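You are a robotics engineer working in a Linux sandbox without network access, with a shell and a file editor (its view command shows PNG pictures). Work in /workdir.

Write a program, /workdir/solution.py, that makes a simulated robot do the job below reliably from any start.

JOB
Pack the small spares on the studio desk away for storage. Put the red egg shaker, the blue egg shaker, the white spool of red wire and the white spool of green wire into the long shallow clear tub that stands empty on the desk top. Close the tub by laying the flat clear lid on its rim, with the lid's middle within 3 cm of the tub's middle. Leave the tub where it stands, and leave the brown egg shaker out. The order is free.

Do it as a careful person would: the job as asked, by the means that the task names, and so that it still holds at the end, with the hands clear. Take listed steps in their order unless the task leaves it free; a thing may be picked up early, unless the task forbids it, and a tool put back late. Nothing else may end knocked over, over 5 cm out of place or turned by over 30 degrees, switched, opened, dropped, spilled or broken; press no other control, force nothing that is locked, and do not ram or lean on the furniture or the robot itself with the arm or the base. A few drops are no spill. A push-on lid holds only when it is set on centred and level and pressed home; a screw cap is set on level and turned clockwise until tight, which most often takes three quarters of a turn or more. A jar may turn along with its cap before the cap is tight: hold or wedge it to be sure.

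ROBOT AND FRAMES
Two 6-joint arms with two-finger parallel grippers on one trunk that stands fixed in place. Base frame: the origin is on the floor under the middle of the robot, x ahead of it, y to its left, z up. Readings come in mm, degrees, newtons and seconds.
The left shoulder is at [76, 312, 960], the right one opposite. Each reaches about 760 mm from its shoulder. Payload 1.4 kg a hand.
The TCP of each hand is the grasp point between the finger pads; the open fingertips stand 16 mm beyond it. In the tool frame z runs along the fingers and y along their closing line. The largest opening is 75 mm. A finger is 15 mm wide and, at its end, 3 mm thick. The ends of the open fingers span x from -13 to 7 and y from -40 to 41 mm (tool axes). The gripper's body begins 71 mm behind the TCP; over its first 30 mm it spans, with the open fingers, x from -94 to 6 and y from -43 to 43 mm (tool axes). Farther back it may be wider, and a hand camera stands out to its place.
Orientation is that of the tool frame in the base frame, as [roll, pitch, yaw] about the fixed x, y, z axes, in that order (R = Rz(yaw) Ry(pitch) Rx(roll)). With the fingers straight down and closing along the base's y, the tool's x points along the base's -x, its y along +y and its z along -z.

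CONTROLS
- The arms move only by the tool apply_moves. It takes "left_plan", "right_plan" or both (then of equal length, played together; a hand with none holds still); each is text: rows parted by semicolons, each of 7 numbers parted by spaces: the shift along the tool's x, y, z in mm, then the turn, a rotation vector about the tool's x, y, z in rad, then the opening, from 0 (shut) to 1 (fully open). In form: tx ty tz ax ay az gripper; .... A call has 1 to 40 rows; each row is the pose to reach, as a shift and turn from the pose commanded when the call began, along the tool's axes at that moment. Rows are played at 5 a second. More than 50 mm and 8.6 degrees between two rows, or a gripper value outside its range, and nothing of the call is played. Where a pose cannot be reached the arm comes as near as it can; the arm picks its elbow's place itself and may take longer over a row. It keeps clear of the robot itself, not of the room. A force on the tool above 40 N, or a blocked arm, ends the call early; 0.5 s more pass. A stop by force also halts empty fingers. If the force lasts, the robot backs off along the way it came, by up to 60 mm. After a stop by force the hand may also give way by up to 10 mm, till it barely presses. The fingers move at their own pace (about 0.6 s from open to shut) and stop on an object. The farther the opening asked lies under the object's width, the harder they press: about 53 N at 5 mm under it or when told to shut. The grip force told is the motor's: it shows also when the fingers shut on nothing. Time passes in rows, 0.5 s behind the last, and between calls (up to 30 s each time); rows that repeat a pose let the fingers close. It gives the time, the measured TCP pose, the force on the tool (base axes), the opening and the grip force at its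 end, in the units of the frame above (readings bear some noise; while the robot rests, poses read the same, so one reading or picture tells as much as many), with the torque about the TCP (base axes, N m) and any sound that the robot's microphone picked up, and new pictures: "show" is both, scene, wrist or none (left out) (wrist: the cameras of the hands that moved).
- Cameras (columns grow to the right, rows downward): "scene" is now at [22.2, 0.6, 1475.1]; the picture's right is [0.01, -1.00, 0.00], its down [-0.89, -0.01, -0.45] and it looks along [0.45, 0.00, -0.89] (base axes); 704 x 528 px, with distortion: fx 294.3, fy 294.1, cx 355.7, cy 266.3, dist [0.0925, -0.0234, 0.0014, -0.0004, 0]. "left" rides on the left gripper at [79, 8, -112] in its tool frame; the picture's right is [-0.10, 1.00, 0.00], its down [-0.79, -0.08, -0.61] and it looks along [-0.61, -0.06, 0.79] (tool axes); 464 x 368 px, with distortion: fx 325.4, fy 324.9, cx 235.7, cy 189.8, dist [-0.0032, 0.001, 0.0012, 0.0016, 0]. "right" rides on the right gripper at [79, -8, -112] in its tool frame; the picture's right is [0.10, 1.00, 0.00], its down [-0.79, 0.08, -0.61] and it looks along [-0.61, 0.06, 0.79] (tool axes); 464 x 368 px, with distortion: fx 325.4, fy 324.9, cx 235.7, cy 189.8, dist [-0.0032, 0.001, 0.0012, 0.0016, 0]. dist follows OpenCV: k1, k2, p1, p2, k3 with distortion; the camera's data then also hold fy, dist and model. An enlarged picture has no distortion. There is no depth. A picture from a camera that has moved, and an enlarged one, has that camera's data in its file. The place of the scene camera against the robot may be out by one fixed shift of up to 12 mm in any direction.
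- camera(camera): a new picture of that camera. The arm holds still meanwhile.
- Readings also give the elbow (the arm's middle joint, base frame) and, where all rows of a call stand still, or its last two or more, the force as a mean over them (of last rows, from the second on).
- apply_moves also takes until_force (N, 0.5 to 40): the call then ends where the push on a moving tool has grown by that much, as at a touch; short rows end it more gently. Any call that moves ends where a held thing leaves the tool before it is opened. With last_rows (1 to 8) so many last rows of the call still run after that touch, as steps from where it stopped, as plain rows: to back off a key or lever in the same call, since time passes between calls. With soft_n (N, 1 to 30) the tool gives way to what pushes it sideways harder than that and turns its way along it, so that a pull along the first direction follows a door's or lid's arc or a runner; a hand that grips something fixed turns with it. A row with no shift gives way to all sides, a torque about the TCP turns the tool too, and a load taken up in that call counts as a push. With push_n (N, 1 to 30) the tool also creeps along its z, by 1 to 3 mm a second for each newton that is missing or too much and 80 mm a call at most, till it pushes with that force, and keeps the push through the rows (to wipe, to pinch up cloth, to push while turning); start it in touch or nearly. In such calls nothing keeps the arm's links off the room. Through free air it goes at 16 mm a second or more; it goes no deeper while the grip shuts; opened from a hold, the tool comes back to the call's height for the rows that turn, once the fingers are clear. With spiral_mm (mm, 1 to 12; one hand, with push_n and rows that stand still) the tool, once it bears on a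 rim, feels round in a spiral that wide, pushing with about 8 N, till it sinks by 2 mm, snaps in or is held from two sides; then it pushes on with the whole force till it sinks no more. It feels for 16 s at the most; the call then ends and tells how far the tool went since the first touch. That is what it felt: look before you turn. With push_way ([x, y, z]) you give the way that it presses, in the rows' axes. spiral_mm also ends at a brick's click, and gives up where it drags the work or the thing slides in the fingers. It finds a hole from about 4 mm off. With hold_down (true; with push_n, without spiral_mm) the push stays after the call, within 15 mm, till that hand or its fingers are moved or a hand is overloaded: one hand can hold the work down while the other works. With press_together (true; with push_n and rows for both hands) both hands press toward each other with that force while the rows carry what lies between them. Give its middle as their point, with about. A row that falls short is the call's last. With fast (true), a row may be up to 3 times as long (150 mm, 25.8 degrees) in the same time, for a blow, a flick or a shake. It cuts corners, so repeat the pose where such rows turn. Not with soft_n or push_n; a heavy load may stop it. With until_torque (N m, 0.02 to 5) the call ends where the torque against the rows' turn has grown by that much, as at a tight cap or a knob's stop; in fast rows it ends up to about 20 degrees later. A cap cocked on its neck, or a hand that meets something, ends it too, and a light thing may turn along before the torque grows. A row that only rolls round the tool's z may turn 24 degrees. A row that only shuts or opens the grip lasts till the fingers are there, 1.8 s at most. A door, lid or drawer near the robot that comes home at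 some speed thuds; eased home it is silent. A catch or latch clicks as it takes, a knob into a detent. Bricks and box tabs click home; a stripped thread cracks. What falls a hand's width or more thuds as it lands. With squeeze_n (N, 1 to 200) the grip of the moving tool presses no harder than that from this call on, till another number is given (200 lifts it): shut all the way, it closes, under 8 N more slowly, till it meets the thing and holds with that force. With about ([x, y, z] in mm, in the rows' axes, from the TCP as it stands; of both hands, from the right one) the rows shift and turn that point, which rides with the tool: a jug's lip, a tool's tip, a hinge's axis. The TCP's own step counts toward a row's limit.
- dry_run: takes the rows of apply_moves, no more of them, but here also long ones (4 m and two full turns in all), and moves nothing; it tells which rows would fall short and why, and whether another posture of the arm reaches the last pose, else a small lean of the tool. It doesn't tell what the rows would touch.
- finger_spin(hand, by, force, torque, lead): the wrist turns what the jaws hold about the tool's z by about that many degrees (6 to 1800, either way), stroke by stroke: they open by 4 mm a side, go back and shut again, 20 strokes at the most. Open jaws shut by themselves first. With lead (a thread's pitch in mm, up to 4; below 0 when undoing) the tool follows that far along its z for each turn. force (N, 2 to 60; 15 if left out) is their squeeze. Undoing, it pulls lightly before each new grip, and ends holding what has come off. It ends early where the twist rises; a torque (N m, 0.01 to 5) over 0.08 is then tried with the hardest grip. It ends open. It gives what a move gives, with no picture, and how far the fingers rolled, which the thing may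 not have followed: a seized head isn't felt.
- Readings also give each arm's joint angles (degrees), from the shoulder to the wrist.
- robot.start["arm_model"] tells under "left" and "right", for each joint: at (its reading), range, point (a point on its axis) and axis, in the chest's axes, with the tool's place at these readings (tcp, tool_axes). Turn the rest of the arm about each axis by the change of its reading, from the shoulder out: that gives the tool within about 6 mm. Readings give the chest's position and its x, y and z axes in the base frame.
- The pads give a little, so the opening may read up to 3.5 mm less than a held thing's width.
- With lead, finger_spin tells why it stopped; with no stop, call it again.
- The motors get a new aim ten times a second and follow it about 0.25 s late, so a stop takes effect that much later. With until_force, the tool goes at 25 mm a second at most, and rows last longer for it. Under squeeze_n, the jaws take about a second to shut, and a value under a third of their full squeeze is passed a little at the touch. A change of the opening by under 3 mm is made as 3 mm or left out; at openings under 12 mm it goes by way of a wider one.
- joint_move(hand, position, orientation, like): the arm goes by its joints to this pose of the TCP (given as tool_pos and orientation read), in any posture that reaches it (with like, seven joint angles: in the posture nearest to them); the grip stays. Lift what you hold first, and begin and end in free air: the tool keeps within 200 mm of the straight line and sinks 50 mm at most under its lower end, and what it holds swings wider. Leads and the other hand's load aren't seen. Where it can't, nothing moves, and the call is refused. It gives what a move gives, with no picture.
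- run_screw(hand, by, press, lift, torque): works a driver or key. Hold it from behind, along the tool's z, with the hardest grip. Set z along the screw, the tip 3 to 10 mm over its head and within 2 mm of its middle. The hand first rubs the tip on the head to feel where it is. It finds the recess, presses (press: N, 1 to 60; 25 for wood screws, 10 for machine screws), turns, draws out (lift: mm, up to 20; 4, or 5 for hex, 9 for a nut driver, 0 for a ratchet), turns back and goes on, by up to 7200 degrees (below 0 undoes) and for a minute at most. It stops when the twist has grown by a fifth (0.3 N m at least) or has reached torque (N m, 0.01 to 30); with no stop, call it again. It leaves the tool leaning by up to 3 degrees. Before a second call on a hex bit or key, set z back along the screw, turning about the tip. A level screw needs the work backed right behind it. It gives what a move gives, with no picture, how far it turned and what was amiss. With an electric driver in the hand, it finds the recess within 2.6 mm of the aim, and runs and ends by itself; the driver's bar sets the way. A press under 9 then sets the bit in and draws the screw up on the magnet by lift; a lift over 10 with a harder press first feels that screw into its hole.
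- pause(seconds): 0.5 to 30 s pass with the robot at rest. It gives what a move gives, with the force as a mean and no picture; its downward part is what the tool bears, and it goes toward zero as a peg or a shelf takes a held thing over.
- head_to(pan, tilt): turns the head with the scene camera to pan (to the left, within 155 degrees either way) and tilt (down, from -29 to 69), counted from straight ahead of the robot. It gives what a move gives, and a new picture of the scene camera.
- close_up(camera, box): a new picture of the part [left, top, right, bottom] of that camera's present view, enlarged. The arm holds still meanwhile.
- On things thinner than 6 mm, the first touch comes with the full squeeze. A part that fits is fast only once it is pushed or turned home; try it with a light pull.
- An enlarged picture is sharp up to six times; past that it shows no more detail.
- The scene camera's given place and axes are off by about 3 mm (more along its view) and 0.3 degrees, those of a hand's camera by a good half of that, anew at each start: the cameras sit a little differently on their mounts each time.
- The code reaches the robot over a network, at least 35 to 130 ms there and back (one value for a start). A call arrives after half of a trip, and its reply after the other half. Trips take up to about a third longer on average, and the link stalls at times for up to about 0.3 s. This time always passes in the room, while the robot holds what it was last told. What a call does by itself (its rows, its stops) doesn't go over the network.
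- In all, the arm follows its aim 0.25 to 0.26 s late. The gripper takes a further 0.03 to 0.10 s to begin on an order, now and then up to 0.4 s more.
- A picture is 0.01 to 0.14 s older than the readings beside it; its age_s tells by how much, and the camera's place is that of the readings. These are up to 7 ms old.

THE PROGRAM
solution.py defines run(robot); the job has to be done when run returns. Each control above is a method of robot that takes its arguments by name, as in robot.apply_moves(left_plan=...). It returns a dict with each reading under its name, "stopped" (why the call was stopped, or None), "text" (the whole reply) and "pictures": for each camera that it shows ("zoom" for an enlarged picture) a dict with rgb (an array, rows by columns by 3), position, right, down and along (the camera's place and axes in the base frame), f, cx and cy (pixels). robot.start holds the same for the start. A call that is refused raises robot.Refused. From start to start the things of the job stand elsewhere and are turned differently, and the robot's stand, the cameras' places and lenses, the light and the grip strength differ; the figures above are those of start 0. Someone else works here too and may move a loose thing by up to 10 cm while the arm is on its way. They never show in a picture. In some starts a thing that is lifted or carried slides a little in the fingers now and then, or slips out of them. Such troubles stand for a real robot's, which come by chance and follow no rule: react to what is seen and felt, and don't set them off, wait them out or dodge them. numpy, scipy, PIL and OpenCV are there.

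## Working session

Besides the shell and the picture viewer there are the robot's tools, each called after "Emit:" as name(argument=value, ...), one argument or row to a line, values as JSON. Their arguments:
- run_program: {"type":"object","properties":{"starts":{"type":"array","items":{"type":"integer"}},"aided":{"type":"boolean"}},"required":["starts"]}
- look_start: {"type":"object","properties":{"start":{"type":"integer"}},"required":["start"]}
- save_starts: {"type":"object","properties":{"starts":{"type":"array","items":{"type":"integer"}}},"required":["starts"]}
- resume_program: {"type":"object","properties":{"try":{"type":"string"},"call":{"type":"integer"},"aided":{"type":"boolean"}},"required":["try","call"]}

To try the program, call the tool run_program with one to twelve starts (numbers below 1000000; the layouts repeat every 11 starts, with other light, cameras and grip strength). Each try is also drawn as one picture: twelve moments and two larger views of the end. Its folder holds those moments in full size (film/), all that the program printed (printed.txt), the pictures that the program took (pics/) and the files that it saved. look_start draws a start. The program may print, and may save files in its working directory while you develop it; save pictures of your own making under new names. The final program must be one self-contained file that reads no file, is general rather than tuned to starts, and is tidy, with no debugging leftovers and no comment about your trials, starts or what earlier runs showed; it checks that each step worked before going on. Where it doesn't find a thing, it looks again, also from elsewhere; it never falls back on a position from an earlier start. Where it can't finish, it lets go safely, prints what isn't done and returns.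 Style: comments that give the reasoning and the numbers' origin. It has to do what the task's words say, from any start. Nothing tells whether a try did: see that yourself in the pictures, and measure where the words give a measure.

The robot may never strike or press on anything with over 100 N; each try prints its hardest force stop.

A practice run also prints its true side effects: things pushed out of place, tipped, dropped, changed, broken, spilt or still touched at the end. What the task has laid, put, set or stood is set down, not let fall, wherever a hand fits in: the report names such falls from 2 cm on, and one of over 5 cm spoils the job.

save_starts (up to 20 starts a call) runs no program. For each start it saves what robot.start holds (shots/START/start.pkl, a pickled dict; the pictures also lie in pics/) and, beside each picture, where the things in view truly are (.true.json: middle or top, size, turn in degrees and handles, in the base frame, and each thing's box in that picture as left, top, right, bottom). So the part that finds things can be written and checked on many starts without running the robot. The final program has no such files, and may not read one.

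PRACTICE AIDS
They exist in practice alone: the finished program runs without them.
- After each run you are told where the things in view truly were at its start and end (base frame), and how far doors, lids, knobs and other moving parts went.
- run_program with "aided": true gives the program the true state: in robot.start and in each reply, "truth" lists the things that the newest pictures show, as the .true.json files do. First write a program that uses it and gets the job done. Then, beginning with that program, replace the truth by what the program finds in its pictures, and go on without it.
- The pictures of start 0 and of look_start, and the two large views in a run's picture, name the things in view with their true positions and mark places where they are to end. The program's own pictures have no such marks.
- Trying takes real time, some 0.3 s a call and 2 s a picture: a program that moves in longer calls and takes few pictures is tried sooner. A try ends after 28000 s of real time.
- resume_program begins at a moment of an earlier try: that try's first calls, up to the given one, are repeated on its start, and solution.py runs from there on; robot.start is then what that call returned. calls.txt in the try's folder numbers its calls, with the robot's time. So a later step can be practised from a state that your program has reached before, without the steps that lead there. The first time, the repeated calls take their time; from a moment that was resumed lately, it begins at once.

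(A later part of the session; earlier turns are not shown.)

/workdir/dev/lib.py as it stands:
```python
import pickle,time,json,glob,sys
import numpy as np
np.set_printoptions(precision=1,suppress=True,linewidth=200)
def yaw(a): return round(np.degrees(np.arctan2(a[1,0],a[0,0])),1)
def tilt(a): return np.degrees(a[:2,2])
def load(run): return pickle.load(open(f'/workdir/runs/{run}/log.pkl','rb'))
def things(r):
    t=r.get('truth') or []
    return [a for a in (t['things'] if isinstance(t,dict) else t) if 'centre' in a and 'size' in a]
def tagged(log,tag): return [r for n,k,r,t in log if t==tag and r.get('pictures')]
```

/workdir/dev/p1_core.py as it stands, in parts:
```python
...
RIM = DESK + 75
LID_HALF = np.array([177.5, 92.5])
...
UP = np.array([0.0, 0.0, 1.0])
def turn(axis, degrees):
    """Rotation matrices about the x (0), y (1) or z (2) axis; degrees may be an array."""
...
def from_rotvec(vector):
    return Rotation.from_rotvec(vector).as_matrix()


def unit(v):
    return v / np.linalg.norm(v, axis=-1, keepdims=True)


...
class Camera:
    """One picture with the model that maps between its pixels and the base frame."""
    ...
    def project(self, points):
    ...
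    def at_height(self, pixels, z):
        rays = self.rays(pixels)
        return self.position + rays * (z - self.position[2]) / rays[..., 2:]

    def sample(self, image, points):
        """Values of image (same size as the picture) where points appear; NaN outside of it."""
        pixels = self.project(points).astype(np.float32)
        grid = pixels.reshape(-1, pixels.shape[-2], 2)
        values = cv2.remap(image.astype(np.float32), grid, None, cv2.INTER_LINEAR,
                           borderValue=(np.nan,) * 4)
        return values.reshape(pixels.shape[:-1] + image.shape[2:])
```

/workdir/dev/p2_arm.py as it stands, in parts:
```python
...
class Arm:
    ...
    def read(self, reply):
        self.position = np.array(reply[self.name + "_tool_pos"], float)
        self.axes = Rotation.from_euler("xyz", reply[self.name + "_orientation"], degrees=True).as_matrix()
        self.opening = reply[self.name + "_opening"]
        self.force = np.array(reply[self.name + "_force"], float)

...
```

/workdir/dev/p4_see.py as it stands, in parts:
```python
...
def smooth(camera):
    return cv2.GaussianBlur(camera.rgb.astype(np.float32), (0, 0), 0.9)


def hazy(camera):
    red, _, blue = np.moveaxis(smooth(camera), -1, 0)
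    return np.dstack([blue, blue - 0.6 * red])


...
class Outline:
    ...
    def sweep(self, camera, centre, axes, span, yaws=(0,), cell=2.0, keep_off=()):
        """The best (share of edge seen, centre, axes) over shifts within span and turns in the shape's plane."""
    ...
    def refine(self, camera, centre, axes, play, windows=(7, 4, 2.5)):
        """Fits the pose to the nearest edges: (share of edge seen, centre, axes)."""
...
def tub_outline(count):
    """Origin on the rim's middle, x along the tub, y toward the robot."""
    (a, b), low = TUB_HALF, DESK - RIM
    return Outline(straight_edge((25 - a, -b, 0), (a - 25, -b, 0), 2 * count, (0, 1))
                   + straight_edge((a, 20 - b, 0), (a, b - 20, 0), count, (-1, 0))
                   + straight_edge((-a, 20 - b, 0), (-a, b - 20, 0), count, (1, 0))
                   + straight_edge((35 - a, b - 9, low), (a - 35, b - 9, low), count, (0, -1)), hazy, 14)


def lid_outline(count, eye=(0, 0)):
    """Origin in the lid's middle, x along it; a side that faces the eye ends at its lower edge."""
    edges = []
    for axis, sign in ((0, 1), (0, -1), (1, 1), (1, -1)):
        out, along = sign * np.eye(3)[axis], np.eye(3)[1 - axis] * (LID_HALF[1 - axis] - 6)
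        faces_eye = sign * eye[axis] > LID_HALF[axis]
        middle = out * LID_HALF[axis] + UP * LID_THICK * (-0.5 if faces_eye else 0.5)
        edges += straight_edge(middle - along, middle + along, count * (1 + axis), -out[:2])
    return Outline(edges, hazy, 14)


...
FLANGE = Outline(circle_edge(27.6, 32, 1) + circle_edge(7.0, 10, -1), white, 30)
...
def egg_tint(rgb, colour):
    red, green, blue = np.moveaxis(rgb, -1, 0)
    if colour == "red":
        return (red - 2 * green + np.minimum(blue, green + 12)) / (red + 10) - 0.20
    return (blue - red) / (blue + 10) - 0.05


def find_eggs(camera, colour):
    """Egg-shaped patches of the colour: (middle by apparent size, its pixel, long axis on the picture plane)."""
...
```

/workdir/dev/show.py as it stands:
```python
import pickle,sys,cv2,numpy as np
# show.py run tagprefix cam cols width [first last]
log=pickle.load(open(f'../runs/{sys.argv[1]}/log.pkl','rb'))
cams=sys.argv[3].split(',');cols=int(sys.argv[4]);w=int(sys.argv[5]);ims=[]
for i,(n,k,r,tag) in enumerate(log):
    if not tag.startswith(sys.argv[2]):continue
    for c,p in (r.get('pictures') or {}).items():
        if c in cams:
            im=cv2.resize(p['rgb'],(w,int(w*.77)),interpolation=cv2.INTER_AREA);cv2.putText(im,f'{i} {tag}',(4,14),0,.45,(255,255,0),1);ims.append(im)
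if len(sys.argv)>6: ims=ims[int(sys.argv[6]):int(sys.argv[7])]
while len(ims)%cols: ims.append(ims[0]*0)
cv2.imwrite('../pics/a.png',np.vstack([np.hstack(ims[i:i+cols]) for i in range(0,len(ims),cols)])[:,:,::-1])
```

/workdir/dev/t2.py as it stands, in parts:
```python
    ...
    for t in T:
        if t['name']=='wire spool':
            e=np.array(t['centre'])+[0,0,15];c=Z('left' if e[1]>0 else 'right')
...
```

View /workdir/pics/a.png

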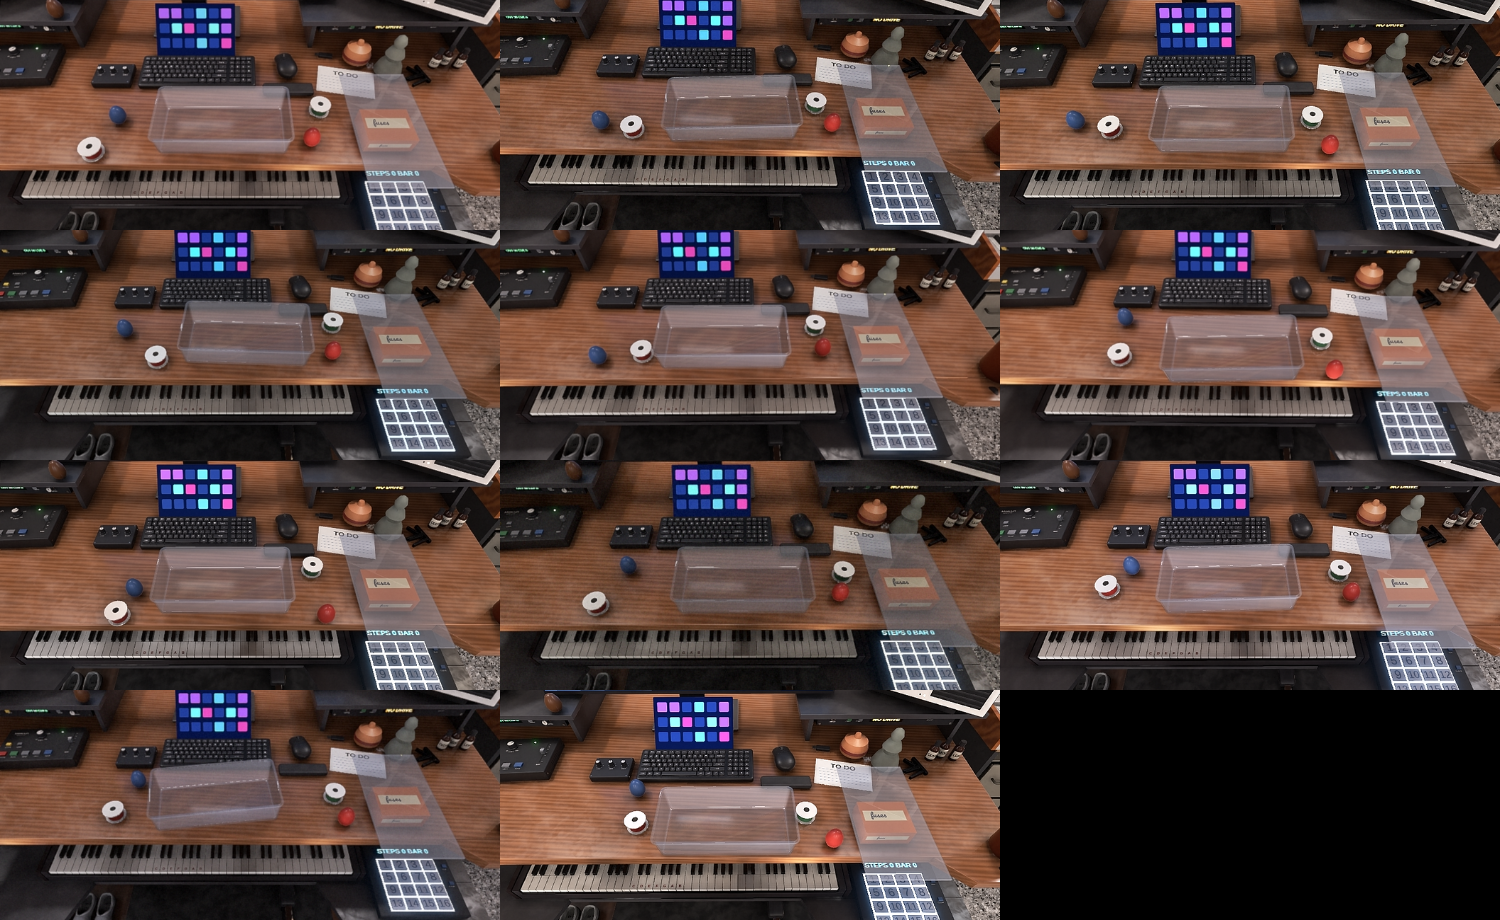

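```bash
cd /workdir/dev; cat > t3.py <<'E'
from lib import *
exec(''.join(open(f).read() for f in('p1_core.py','p2_arm.py','p3_plan.py','p4_see.py')))
# per edge offsets against the truth
def offs(O,c,centre,axes,window=14):
    image=O.feature(c);points,inward=centre+O.points@axes.T,O.inward@axes.T
    along=np.cross(inward,axes[:,2]);offsets=np.arange(-window-1,window+1.1,.25)
    strip=points[:,None]+offsets[:,None]*inward[:,None]
    profile=np.mean([c.sample(image,strip+s*along[:,None]) for s in(-1.5,0,1.5)],axis=0)
    rise=np.nan_to_num((profile[:,8:]-profile[:,:-8]).min(-1))
    return offsets[4:-4],rise
rows=[];ims=[]
for st in range(22,33):
    log=load(f'007_start{st}');T=things(tagged(log,'scene')[-1]);D={t['name']:t for t in T}
    Z=lambda tag:Camera(tagged(log,tag)[0]['pictures']['zoom'])
    tt=np.r_[D['clear tub']['centre'][:2],RIM];lt=np.array(D['tub lid']['centre'])
    o,r=offs(tub_outline(16),Z('tub'),tt,turn(2,(D['clear tub']['yaw']+90)%180))
    a=[o[r[i:j].mean(0).argmax()] for i,j in((0,32),(32,48),(48,64),(64,80))]
    c=Z('lid');o,r=offs(lid_outline(14,c.position-lt),c,lt,np.eye(3))
    b=[o[r[i:j].mean(0).argmax()] for i,j in((0,14),(14,28),(28,56),(56,84))]
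    print(st,'tub far,left,right,nearfoot',np.array(a),'lid far,near,left,right',np.array(b),c.position,Z('lid').axes[:,2]*100)
    if st in(22,31):
        for tag,O,p,A in(('tub',tub_outline(16),tt,turn(2,(D['clear tub']['yaw']+90)%180)),('lid',lid_outline(14,c.position-lt),lt,np.eye(3))):
            c=Z(tag);im=c.rgb.copy()
            for u in c.project(p+O.points@A.T): cv2.circle(im,tuple(np.round(u).astype(int)),1,(0,255,0),-1)
            ims.append(cv2.resize(im,(800,600)))
cv2.imwrite('../pics/a.png',np.vstack([np.hstack(ims[i:i+2]) for i in range(0,4,2)])[:,:,::-1])
E
python3 t3.py
```

```text
22 tub far,left,right,nearfoot [-1.5 -2.8 -2.8 -1.8] lid far,near,left,right [-12.2  -0.5  -1.    5.2] [  36.5    0.1 1490. ] [ 61.5   0.  -78.8]
23 tub far,left,right,nearfoot [ 4.5 -1.5 -5.  -8. ] lid far,near,left,right [10.5  8.   1.   2.2] [  36.5    0.1 1490.1] [ 61.6   0.1 -78.8]
24 tub far,left,right,nearfoot [-6.  -3.5 -4.5  1. ] lid far,near,left,right [-9.8  3.2  4.  -2. ] [  36.5    0.  1490.1] [ 61.7   0.  -78.7]
25 tub far,left,right,nearfoot [ 3.  -0.2 -4.  -4.8] lid far,near,left,right [ 1.2 13.8  0.2  3.8] [  36.5    0.1 1490. ] [ 61.6   0.  -78.8]
26 tub far,left,right,nearfoot [ 3.2 -4.8  0.2 -5.2] lid far,near,left,right [-1.2 -1.5 -3.5  8.2] [  36.5   -0.  1490. ] [ 61.6   0.  -78.8]
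27 tub far,left,right,nearfoot [ 6.5 -1.  -2.8 -8.5] lid far,near,left,right [ 13.  -11.   -2.5   8. ] [  36.5    0.2 1490. ] [ 61.6   0.1 -78.8]
28 tub far,left,right,nearfoot [-2.5 -0.5 -6.  -1.5] lid far,near,left,right [ 3.8  0.   3.5 -0.5] [  36.6   -0.1 1490.1] [ 61.7  -0.1 -78.7]
29 tub far,left,right,nearfoot [-3.8 -1.  -4.5  0.5] lid far,near,left,right [ -1.  -13.5   1.8   0.8] [  36.6   -0.1 1490.1] [ 61.7  -0.1 -78.7]
30 tub far,left,right,nearfoot [-1.8 -6.5 -0.5 -2.2] lid far,near,left,right [ 4.2 -0.5 -2.2  5. ] [  36.5   -0.1 1489.9] [ 61.5  -0.1 -78.9]
31 tub far,left,right,nearfoot [ 7.2  0.5 -0.5 -0.8] lid far,near,left,right [10.  12.  -5.2 10.5] [  36.5   -0.  1490.1] [ 61.6  -0.  -78.8]
32 tub far,left,right,nearfoot [ 7.8 -7.2  4.  -9.8] lid far,near,left,right [13.8 -5.5 -7.  12. ] [  36.4   -0.1 1489.9] [ 61.5  -0.1 -78.9]
```

View /workdir/pics/a.png

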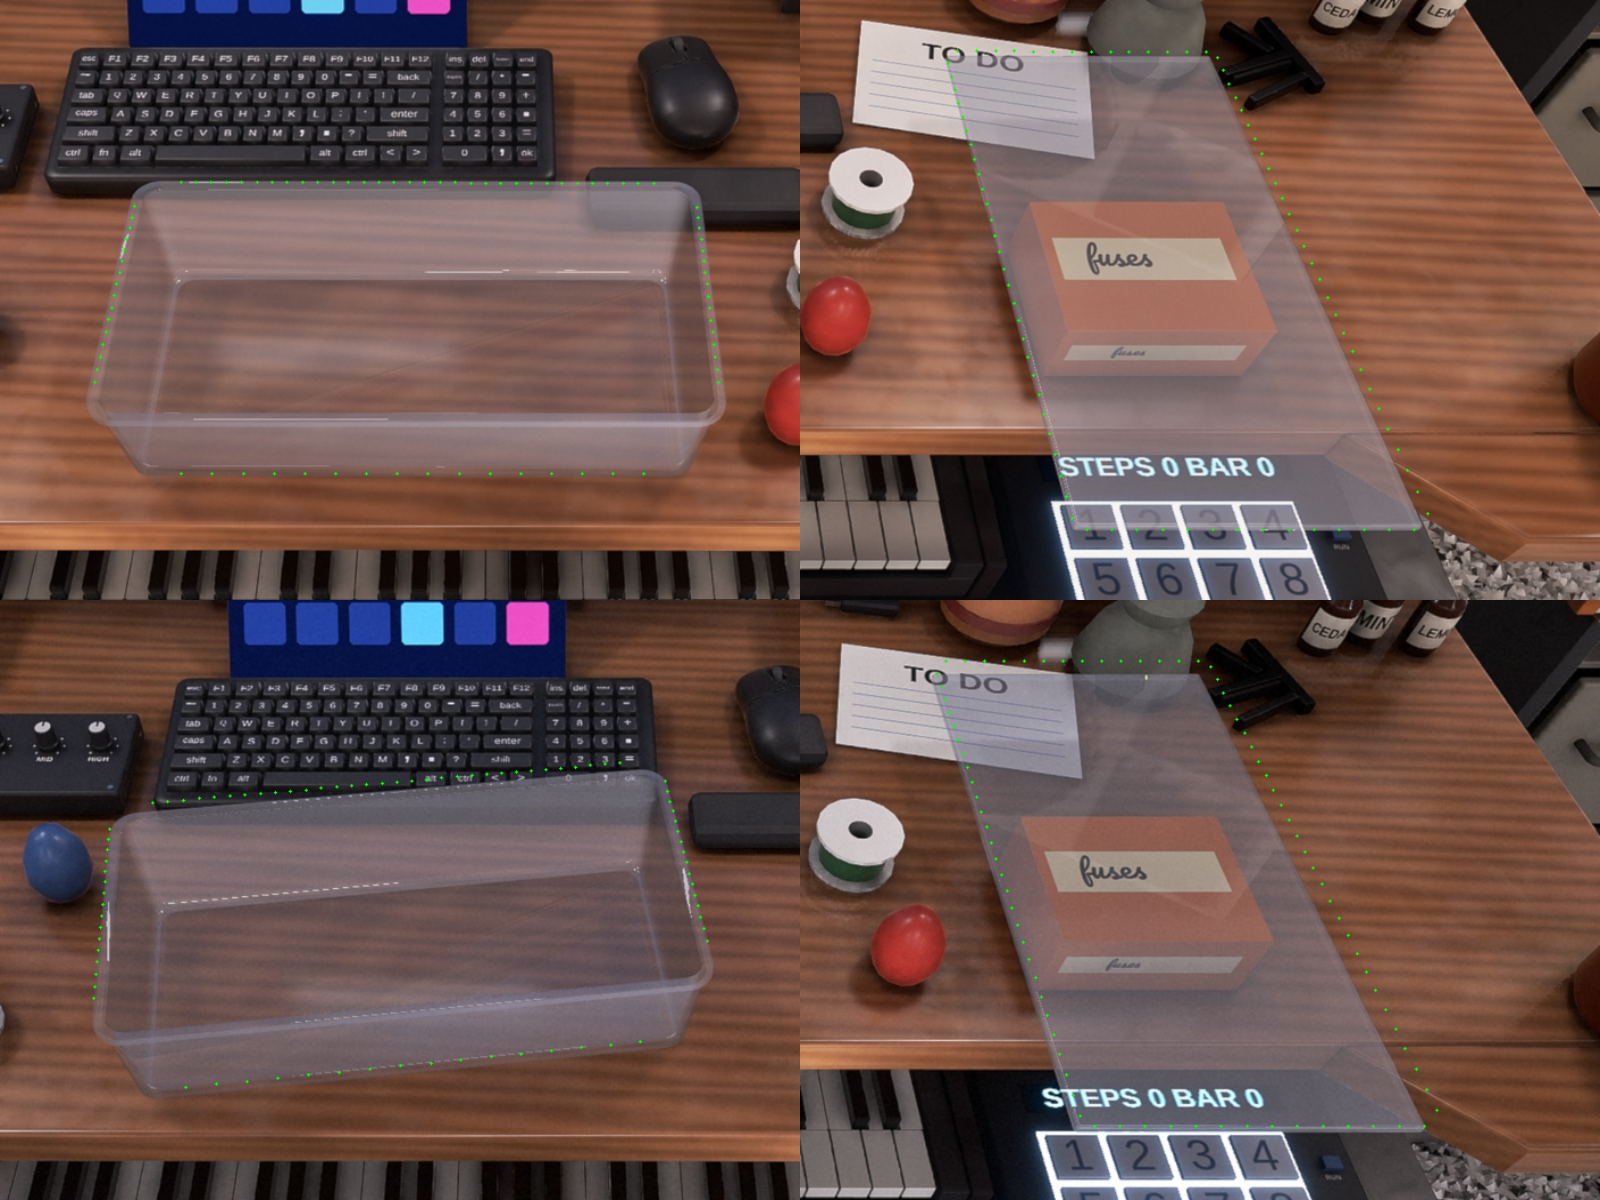

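```bash
cd /workdir/dev; cat > t4.py <<'E'
from lib import *
exec(''.join(open(f).read() for f in('p1_core.py','p2_arm.py','p3_plan.py','p4_see.py')))
def edges(O,c,centre,axes,window=4):
    image=O.feature(c);points,inward=centre+O.points@axes.T,O.inward@axes.T
    along=np.cross(inward,axes[:,2]);offsets=np.arange(-window-1,window+1.1,.25)
    strip=points[:,None]+offsets[:,None]*inward[:,None]
    profile=np.mean([c.sample(image,strip+s*along[:,None]) for s in(-1.5,0,1.5)],axis=0)
    rise=np.nan_to_num((profile[:,8:]-profile[:,:-8]).min(-1))
    e=points+offsets[4:-4][rise.argmax(1),None]*inward
    return unit(e-c.position),rise.max(1)>4
data=[]
for st in range(22,33):
    log=load(f'007_start{st}');T=things(tagged(log,'scene')[-1]);D={t['name']:t for t in T}
    Z=lambda tag:Camera(tagged(log,tag)[0]['pictures']['zoom'])
    tt=np.r_[D['clear tub']['centre'][:2],RIM];lt=np.array(D['tub lid']['centre']);d=[]
    c=Z('tub');O=tub_outline(16);A=turn(2,(D['clear tub']['yaw']+90)%180)
    s,p,a=tub_outline(6).sweep(c,tt,np.eye(3),(30,30),range(80,101,2),cell=3);s,p,a=O.refine(c,p,a,(10,10,10,0,0,3))
    r,ok=edges(O,c,p,a);g=np.repeat([0,1,1,2],[32,16,16,16]);d.append((r[ok],(tt+O.points@A.T)[ok],(O.inward@A.T)[ok],g[ok]))
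    c=Z('lid');O=lid_outline(14,c.position-lt);s,p,a=O.refine(c,lt,np.eye(3),(10,10,10,0,0,3),(14,7,4,2.5))
    r,ok=edges(O,c,p,a);g=np.repeat([3,4,5,6],[14,14,28,28]);d.append((r[ok],(lt+O.points)[ok],O.inward[ok],g[ok]))
    for t in T:
        if t['name']=='wire spool':
            e=np.array(t['centre'])+[0,0,15];c=Z('left' if e[1]>0 else 'right');O=FLANGE
            s,p,a=FLANGE.sweep(c,e,np.eye(3),30,cell=1.5);s,p,a=FLANGE.refine(c,p,a,(5,5,0,0,0,0),(4,2.5))
            r,ok=edges(O,c,p,a,2.5);g=np.repeat([7,8],[32,10]);d.append((r[ok],(e+O.points)[ok],O.inward[ok],g[ok]))
    data.append((c.position,*[np.concatenate(x) for x in zip(*d)]))
def res(x,split=False):
    out=[]
    for k,(c,r,P,N,g) in enumerate(data):
        v=x[9+6*k:15+6*k];R=r@from_rotvec(np.radians(v[3:])).T;C=c+v[:3]
        hit=C+R*((P[:,2]-C[2])/R[:,2])[:,None]
        out.append(np.r_[((hit-P)*N).sum(1)-x[g],v[:3]/12,v[3:]/.6])
    return out if split else np.concatenate(out)
f=least_squares(res,np.zeros(9+66),loss='soft_l1',f_scale=.5)
print('inward offsets: tub far, ends, foot | lid far near left right | flange hole',f.x[:9])
np.set_printoptions(precision=2)
print(f.x[9:].reshape(-1,6)); print(f.x[9:].reshape(-1,6).mean(0))
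r=np.concatenate([a[:-6] for a in res(f.x,True)]);g=np.concatenate([d[4] for d in data])
for k in range(9): print(k,(g==k).sum(),np.median(np.abs(r[g==k])),(np.abs(r[g==k])<1).mean())
E
python3 t4.py; python3 show.py 006_start5 lid zoom 3 530
```

```text
inward offsets: tub far, ends, foot | lid far near left right | flange hole [-4.7 -3.9  0.4  1.   1.6  1.8  0.7 -0.8  0.5]
[[ 1.07  1.99  6.51 -0.12  0.21 -0.12]
 [ 8.65  1.3   3.98 -0.2   0.16  0.31]
 [ 1.72 -3.27  1.46  0.34  0.24 -0.02]
 [ 2.02  1.29  7.85  0.11  0.12 -0.09]
 [ 3.29  1.33  7.9  -0.03  0.19 -0.41]
 [ 2.69  1.87  5.63 -0.33 -0.17  0.31]
 [ 3.72  2.23  4.57  0.04  0.29 -0.01]
 [-0.8   0.42  5.49  0.19  0.18 -0.1 ]
 [ 3.59 -3.05  3.49  0.04  0.19 -0.05]
 [-2.25 -4.6  14.14  0.23  0.05  0.19]
 [ 4.52 -2.85  6.39 -0.05 -0.11 -0.28]]
[ 2.57 -0.3   6.13  0.02  0.12 -0.02]
0 352 0.19223380127148726 0.9886363636363636
1 339 0.14769561800826025 0.9174041297935103
2 176 0.24682215606313276 0.9034090909090909
3 120 0.44152182389737826 0.65
4 145 0.46057455017117244 0.8068965517241379
5 304 0.367682988682549 0.7598684210526315
6 308 0.18373620491735154 0.9967532467532467
7 704 0.3531388402467555 0.8678977272727273
8 220 0.40328651995214615 0.9636363636363636
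```

View /workdir/pics/a.png

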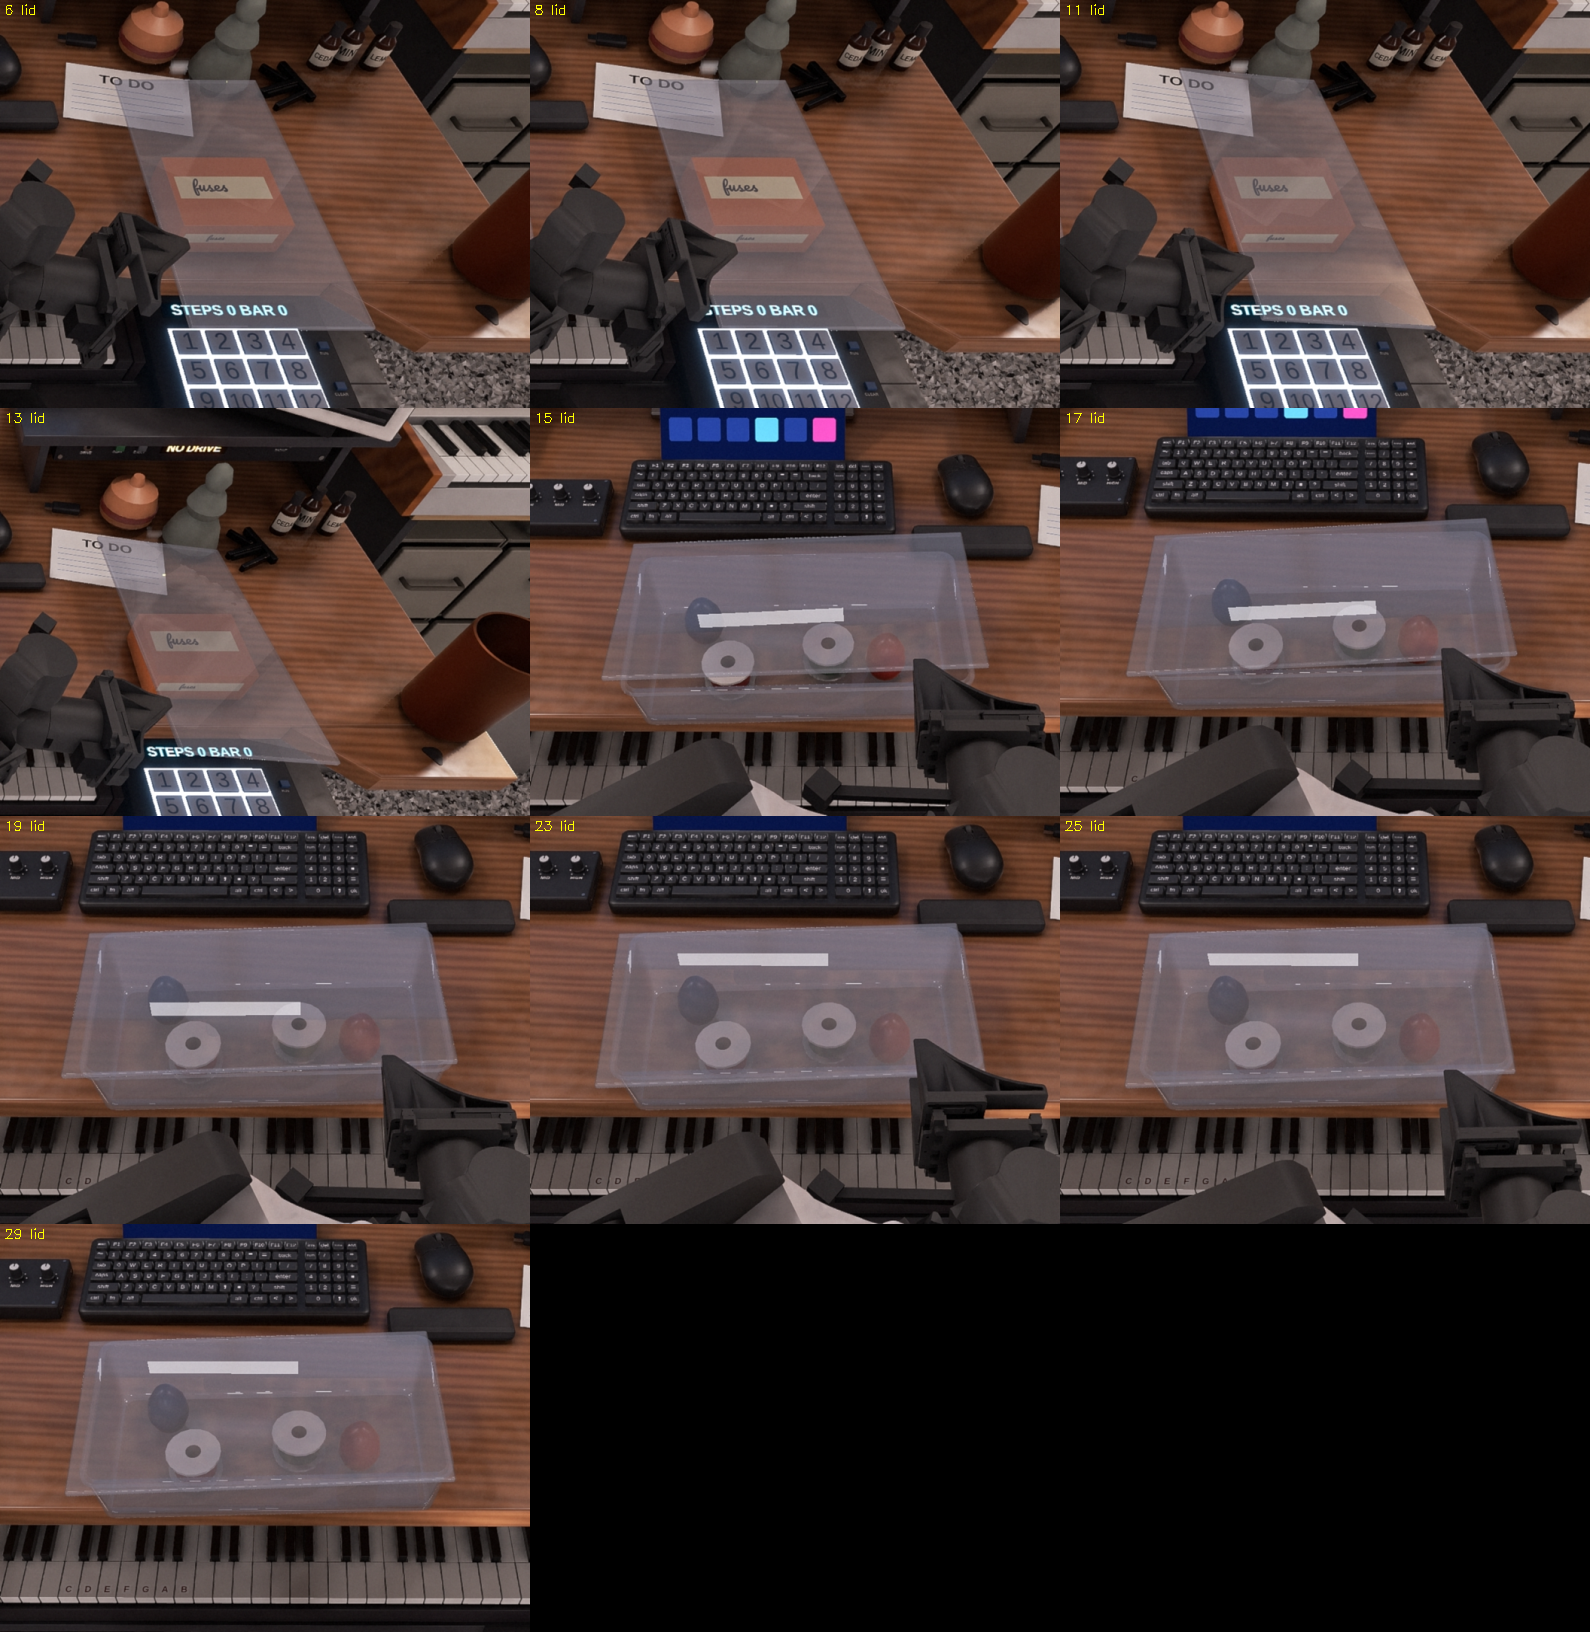

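```bash
cd /workdir/dev; ls ../runs/005_start7; cat > t5.py <<'E'
from lib import *
exec(''.join(open(f).read() for f in('p1_core.py','p2_arm.py','p3_plan.py','p4_see.py')))
def fit_egg(camera,colour,middle,dbg=None):
    rgb=smooth(camera);tint=egg_tint(rgb,colour)
    angles=np.arange(48)*np.pi/24;spokes=np.c_[np.cos(angles),np.sin(angles)]
    shape=np.array([24.,0,0])
    for window in(9,4):
        sight=unit(middle-camera.position);across=unit(np.cross(sight,UP));plane=np.array([across,np.cross(across,sight)])
        terms=np.c_[np.ones(48),np.cos(2*angles),np.sin(2*angles),spokes]
        radii=(terms[:,:3]@shape)[:,None]+np.arange(-window-1,window+1.1,.25)
        pts=middle+radii[...,None]*(spokes@plane)[:,None]
        prof=camera.sample(tint,pts);col=camera.sample(rgb,pts)
        drop=np.nan_to_num(prof[:,:-8]-prof[:,8:])
        if MODE: drop=np.nan_to_num(np.linalg.norm(col[:,:-8]-col[:,8:],axis=-1))*np.clip(drop,0,.15)/100
        edge=radii[np.arange(48),drop.argmax(1)+4];seen=drop.max(1)>.005
        f=least_squares(lambda v:(terms@v-edge)[seen],np.r_[shape,0,0],loss='cauchy',f_scale=window/8)
        if dbg is not None and window==4:
            for u in camera.project(middle+edge[:,None]*(spokes@plane)): cv2.circle(dbg,tuple(np.round(u).astype(int)),1,(0,255,0),-1)
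        short=f.x[0]-np.hypot(*f.x[1:3]);scale=22/short
        middle=camera.position+(middle+f.x[3:]@plane-camera.position)*scale;shape=f.x[:3]*scale
    return middle,(np.abs(f.fun)<1).sum()/48,shape
ims=[]
for run in('005_start5','005_start7'):
  try: log=load(run)
  except Exception as e: print(e);continue
  for i,(n,k,r,tag) in enumerate(log):
    for cam in('left','right'):
        if cam not in (r.get('pictures') or {}) or not tag.startswith('pick'):continue
        c=Camera(r['pictures'][cam]);tcp=np.array(r[cam+'_tool_pos'])
        for t in things(r):
            e=np.array(t['centre'])
            if t['name']!='egg shaker' or np.linalg.norm(e-tcp)>130:continue
            colour='blue' if cam=='left' else 'red';o=''
            g=find_eggs(c,colour);g=[a[0] for a in g if np.linalg.norm(a[0]-e)<40]
            if not g: print(run,i,'none');continue
            for MODE in(0,1):
                dbg=c.rgb.copy();m,s,sh=fit_egg(c,colour,g[0],dbg)
                o+=f' | {m-e} ratio {np.linalg.norm(e-c.position)/np.linalg.norm(m-c.position):.3f} {s:.2f} {sh}'
            ims.append(dbg[:260,100:360]);print(run,i,colour,'d %.0f'%np.linalg.norm(e-c.position),o)
for st in range(22,33):
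    log=load(f'007_start{st}');T=things(tagged(log,'scene')[-1]);o=''
    for t in T:
        e=np.array(t['centre'])
        if t['name']!='egg shaker' or e[2]>860:continue
        c=Camera(tagged(log,'left' if e[1]>0 else 'right')[0]['pictures']['zoom']);colour='blue' if e[1]>0 else 'red'
        for MODE in(0,1):
            m,s,sh=fit_egg(c,colour,e);q=c.at_height(c.project(m),848)
            o+=f' | {(q-e)[:2]} {np.linalg.norm(e-c.position)/np.linalg.norm(m-c.position):.3f} {s:.2f}'
    print(st,o)
while len(ims)%6: ims.append(ims[0]*0)
cv2.imwrite('../pics/a.png',np.vstack([np.hstack(ims[i:i+6]) for i in range(0,len(ims),6)])[:,:,::-1])
E
python3 t5.py
```

```text
film
film.png
log.pkl
pics
printed.txt
solution.py
005_start5 11 red d 230  | [  8.3   3.3 -13.2] ratio 0.936 0.83 [23.6 -1.6  0.2] | [  6.5   2.8 -12.1] ratio 0.943 0.77 [23.8 -1.8  0.1]
005_start5 13 red d 181  | [ 7.3  4.1 -8.7] ratio 0.939 0.83 [24.  -2.  -0.1] | [  8.3   4.5 -10.3] ratio 0.930 0.85 [24.  -2.   0.1]
005_start5 14 red d 140  | [ 7.2  4.7 -9.9] ratio 0.918 0.58 [26.4 -4.4  0.1] | [ 6.5  4.3 -6.1] ratio 0.936 0.81 [24.9 -2.9  0. ]
005_start5 16 red d 138  | [ 7.1  5.8 -9. ] ratio 0.920 0.60 [26.8 -4.5  1.6] | [ 6.1  3.9 -9.3] ratio 0.926 0.60 [26.8 -4.6 -1. ]
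005_start5 17 red d 138  | [ 8.8  2.7 -6.2] ratio 0.926 0.79 [25.  -3.  -0.2] | [ 8.9  2.1 -5.9] ratio 0.928 0.81 [25.2 -3.2  0.1]
005_start5 56 none
005_start5 58 none
005_start5 59 blue d 138  | [ 6.  -4.5 -4.6] ratio 0.951 0.77 [25.8 -3.8  0.5] | [ 3.5 -3.8 -3.1] ratio 0.970 0.77 [25.7 -3.7  0.3]
005_start5 61 blue d 138  | [ 3.6 -4.1 -3.3] ratio 0.969 0.77 [25.4 -3.3  0.5] | [ 6.9 -3.7 -3.6] ratio 0.948 0.67 [26.3 -4.2  0.3]
005_start5 62 blue d 137  | [ 5.1 -2.1 -3.1] ratio 0.960 0.73 [25.7 -3.7  0.4] | [ 5.2 -1.7 -2.4] ratio 0.961 0.62 [26.1 -4.   0.7]
22  | [-4.5 -2.7] 0.939 0.90 | [-4.2 -2.9] 0.929 0.94 | [-4.9  2.7] 0.936 0.96 | [-4.5  2.5] 0.933 0.94
23  | [-7.3 -3.4] 0.950 0.94 | [-7.3 -3.6] 0.933 0.88 | [-13.2   0.4] 0.949 0.83 | [-12.2   0.3] 0.946 0.90
24  | [-2.6 -2.8] 0.950 0.96 | [-2.4 -2.9] 0.931 0.83 | [-0.6  0.2] 0.949 0.94 | [-0.2 -0.1] 0.945 0.92
25  | [-9.8 -6.2] 0.934 0.90 | [-9.4 -6.4] 0.920 0.75 | [-7.6  1.6] 0.944 0.94 | [-7.4  1.5] 0.942 0.90
26  | [-10.1  -2.2] 0.943 0.92 | [-10.   -2.5] 0.921 0.83 | [-7.1  5.8] 0.942 0.96 | [-6.3  5.5] 0.934 0.85
27  | [-9.5 -5. ] 0.945 0.85 | [-10.1  -5.6] 0.922 0.90 | [-13.4   3.2] 0.930 0.81 | [-13.2   3.4] 0.928 0.98
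28  | [-4.2 -4.3] 0.953 0.94 | [-4.1 -4.5] 0.942 0.92 | [-3.6 -1. ] 0.947 0.92 | [-3.6 -0.8] 0.946 0.94
29  | [-3.7 -4.9] 0.926 0.79 | [-3.7 -5.1] 0.920 0.85 | [-1.3  0.6] 0.945 0.81 | [-1.   0.6] 0.945 0.90
30  | [-5.1  1.4] 0.938 0.83 | [-5.1  1.1] 0.929 0.90 | [-3.3  4.2] 0.946 0.92 | [-3.7  4.5] 0.940 0.92
31  | [-11.6  -7.4] 0.925 0.81 | [-11.9  -7.9] 0.915 0.83 | [-8.7  6. ] 0.928 0.83 | [-9.2  6.4] 0.924 0.83
32  | [-7.6  4.3] 0.943 0.60 | [-12.4   3.3] 0.914 0.67 | [-11.3   9. ] 0.935 0.88 | [-11.1   8.9] 0.931 1.00
```

View /workdir/pics/a.png

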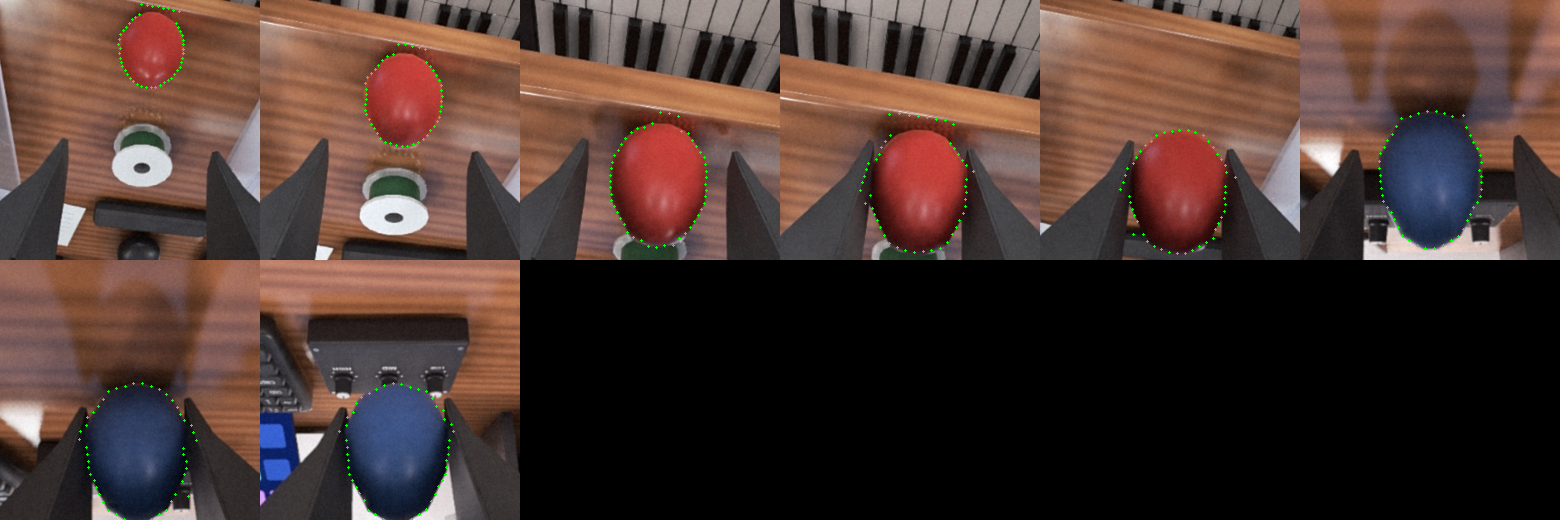

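```bash
cd /workdir/dev
sed -i 's/^TUB_HALF = .*/TUB_HALF = np.array([174.0, 89.5])/' p1_core.py
cat > t6.py <<'E'
from lib import *
exec(''.join(open(f).read() for f in('p1_core.py','p2_arm.py','p3_plan.py','p4_see.py')).replace('b - 9, low','b - 13.9, low').replace('out * LID_HALF[axis]','out * (LID_HALF[axis]-1.2)'))
l5=load('005_start5');l6=load('006_start5')
bare=Camera(l5[71][2]['pictures']['zoom'])
s,p,a=tub_outline(6).sweep(bare,np.array([560,0,RIM]),np.eye(3),(100,100),range(60,121,2),cell=3)
s,p,a=tub_outline(16).refine(bare,p,a,(10,10,10,0,0,3));print(s,p,yaw(a));dz=RIM-p[2];tub=p+dz*UP;ta=a;bare.position+=dz*UP
tt=np.array([542,27,0]);off=(tub-tt)*[1,1,0];print('off',off,dz)
ims=[]
for i in(15,17,19,23,25,29):
    r=l6[i][2];c=Camera(r['pictures']['zoom']);c.position+=dz*UP
    H=c.k@c.axes.T@bare.axes@np.linalg.inv(bare.k)
    b=cv2.warpPerspective(smooth(bare),H,c.rgb.shape[1::-1],borderMode=cv2.BORDER_REPLICATE)
    d=smooth(c)-b
    t=[x for x in things(r) if x['name']=='tub lid'][0];e=np.array(t['centre'])+off
    for name,feat in(('blue',d[...,2:]),('both',np.dstack([d[...,2],d[...,2]-.6*d[...,0]])),('plain',hazy(c))):
        O=lid_outline(14,(c.position-e)@ta);O.feature=lambda c:feat;O.contrast=8 if name!='plain' else 14
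        s0,p,a=O.sweep(c,tub*[1,1,0]+[0,0,e[2]],ta,40,range(-8,9,2))
        s,p,a=O.refine(c,p,a,(10,10,6,4,2,3))
        print(i,name,round(s0,2),round(s,2),p-e,yaw(a),tilt(a),'true',t['centre'],t['yaw'],t['tilt'])
    ims.append(cv2.resize(np.clip(np.hstack([d[...,2],d[...,2]-.6*d[...,0]])*3+100,0,255).astype(np.uint8),(800,300)))
cv2.imwrite('../pics/a.png',np.vstack([np.hstack(ims[i:i+2]) for i in range(0,6,2)]))
E
python3 t6.py
```

```text
0.9875 [537.4  32.2 891.8] 91.4
off [-4.6  5.2  0. ] 3.1789313605144116
15 blue 0.7 0.63 [-8.7 -1.7  1.3] 92.1 [0.2 0.4] true [534.0, 28.0, 930.0] 1.0 5
15 both 0.69 0.56 [-8.5  0.7  2.1] 89.6 [0.9 2.9] true [534.0, 28.0, 930.0] 1.0 5
15 plain 0.64 0.63 [-15.1  -1.3   5.5] 92.7 [-1.1 -0.2] true [534.0, 28.0, 930.0] 1.0 5
17 blue 0.71 0.7 [-3.4  0.4  0.6] 91.7 [2.7 2.3] true [536.0, 33.0, 914.0] 2.0 5
17 both 0.67 0.99 [-0.8 -0.4  1.4] 92.4 [4.7 1.8] true [536.0, 33.0, 914.0] 2.0 5
17 plain 0.74 0.65 [-6.2  0.8  1.5] 91.2 [1.6 2.8] true [536.0, 33.0, 914.0] 2.0 5
19 blue 0.67 0.93 [ 0.4 -0.8  0.6] 92.6 [ 4.6 -0.1] true [537.0, 34.0, 905.0] 3.0 4
19 both 0.65 0.94 [-0.1 -0.9  1.2] 92.7 [ 4.6 -0.2] true [537.0, 34.0, 905.0] 3.0 4
19 plain 0.84 0.88 [-0.7 -0.7  1.4] 92.4 [4.5 0.1] true [537.0, 34.0, 905.0] 3.0 4
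23 blue 0.93 0.89 [ 1.4  0.4 -0.4] 92.7 [-0.  -0.5] true [536.0, 33.0, 898.0] 3.0 0
23 both 0.89 0.92 [0.3 0.3 0.9] 92.6 [ 0.  -0.3] true [536.0, 33.0, 898.0] 3.0 0
23 plain 0.94 0.85 [-1.7 -0.5  3.3] 92.5 [ 0.4 -0.2] true [536.0, 33.0, 898.0] 3.0 0
25 blue 0.95 0.94 [ 1.4  0.4 -0.3] 92.7 [-0.  -0.5] true [536.0, 33.0, 898.0] 3.0 0
25 both 0.91 0.98 [0.3 0.3 0.8] 92.6 [ 0.  -0.4] true [536.0, 33.0, 898.0] 3.0 0
25 plain 0.98 0.92 [-1.4 -0.4  2.9] 92.6 [ 0.3 -0.2] true [536.0, 33.0, 898.0] 3.0 0
29 blue 0.93 0.96 [ 1.6  0.4 -0.4] 92.6 [ 0.1 -0.4] true [536.0, 33.0, 898.0] 3.0 0
29 both 0.9 0.99 [0.4 0.3 0.9] 92.6 [ 0.1 -0.4] true [536.0, 33.0, 898.0] 3.0 0
29 plain 0.98 0.92 [-1.5 -0.5  3.2] 92.6 [ 0.4 -0.2] true [536.0, 33.0, 898.0] 3.0 0
```

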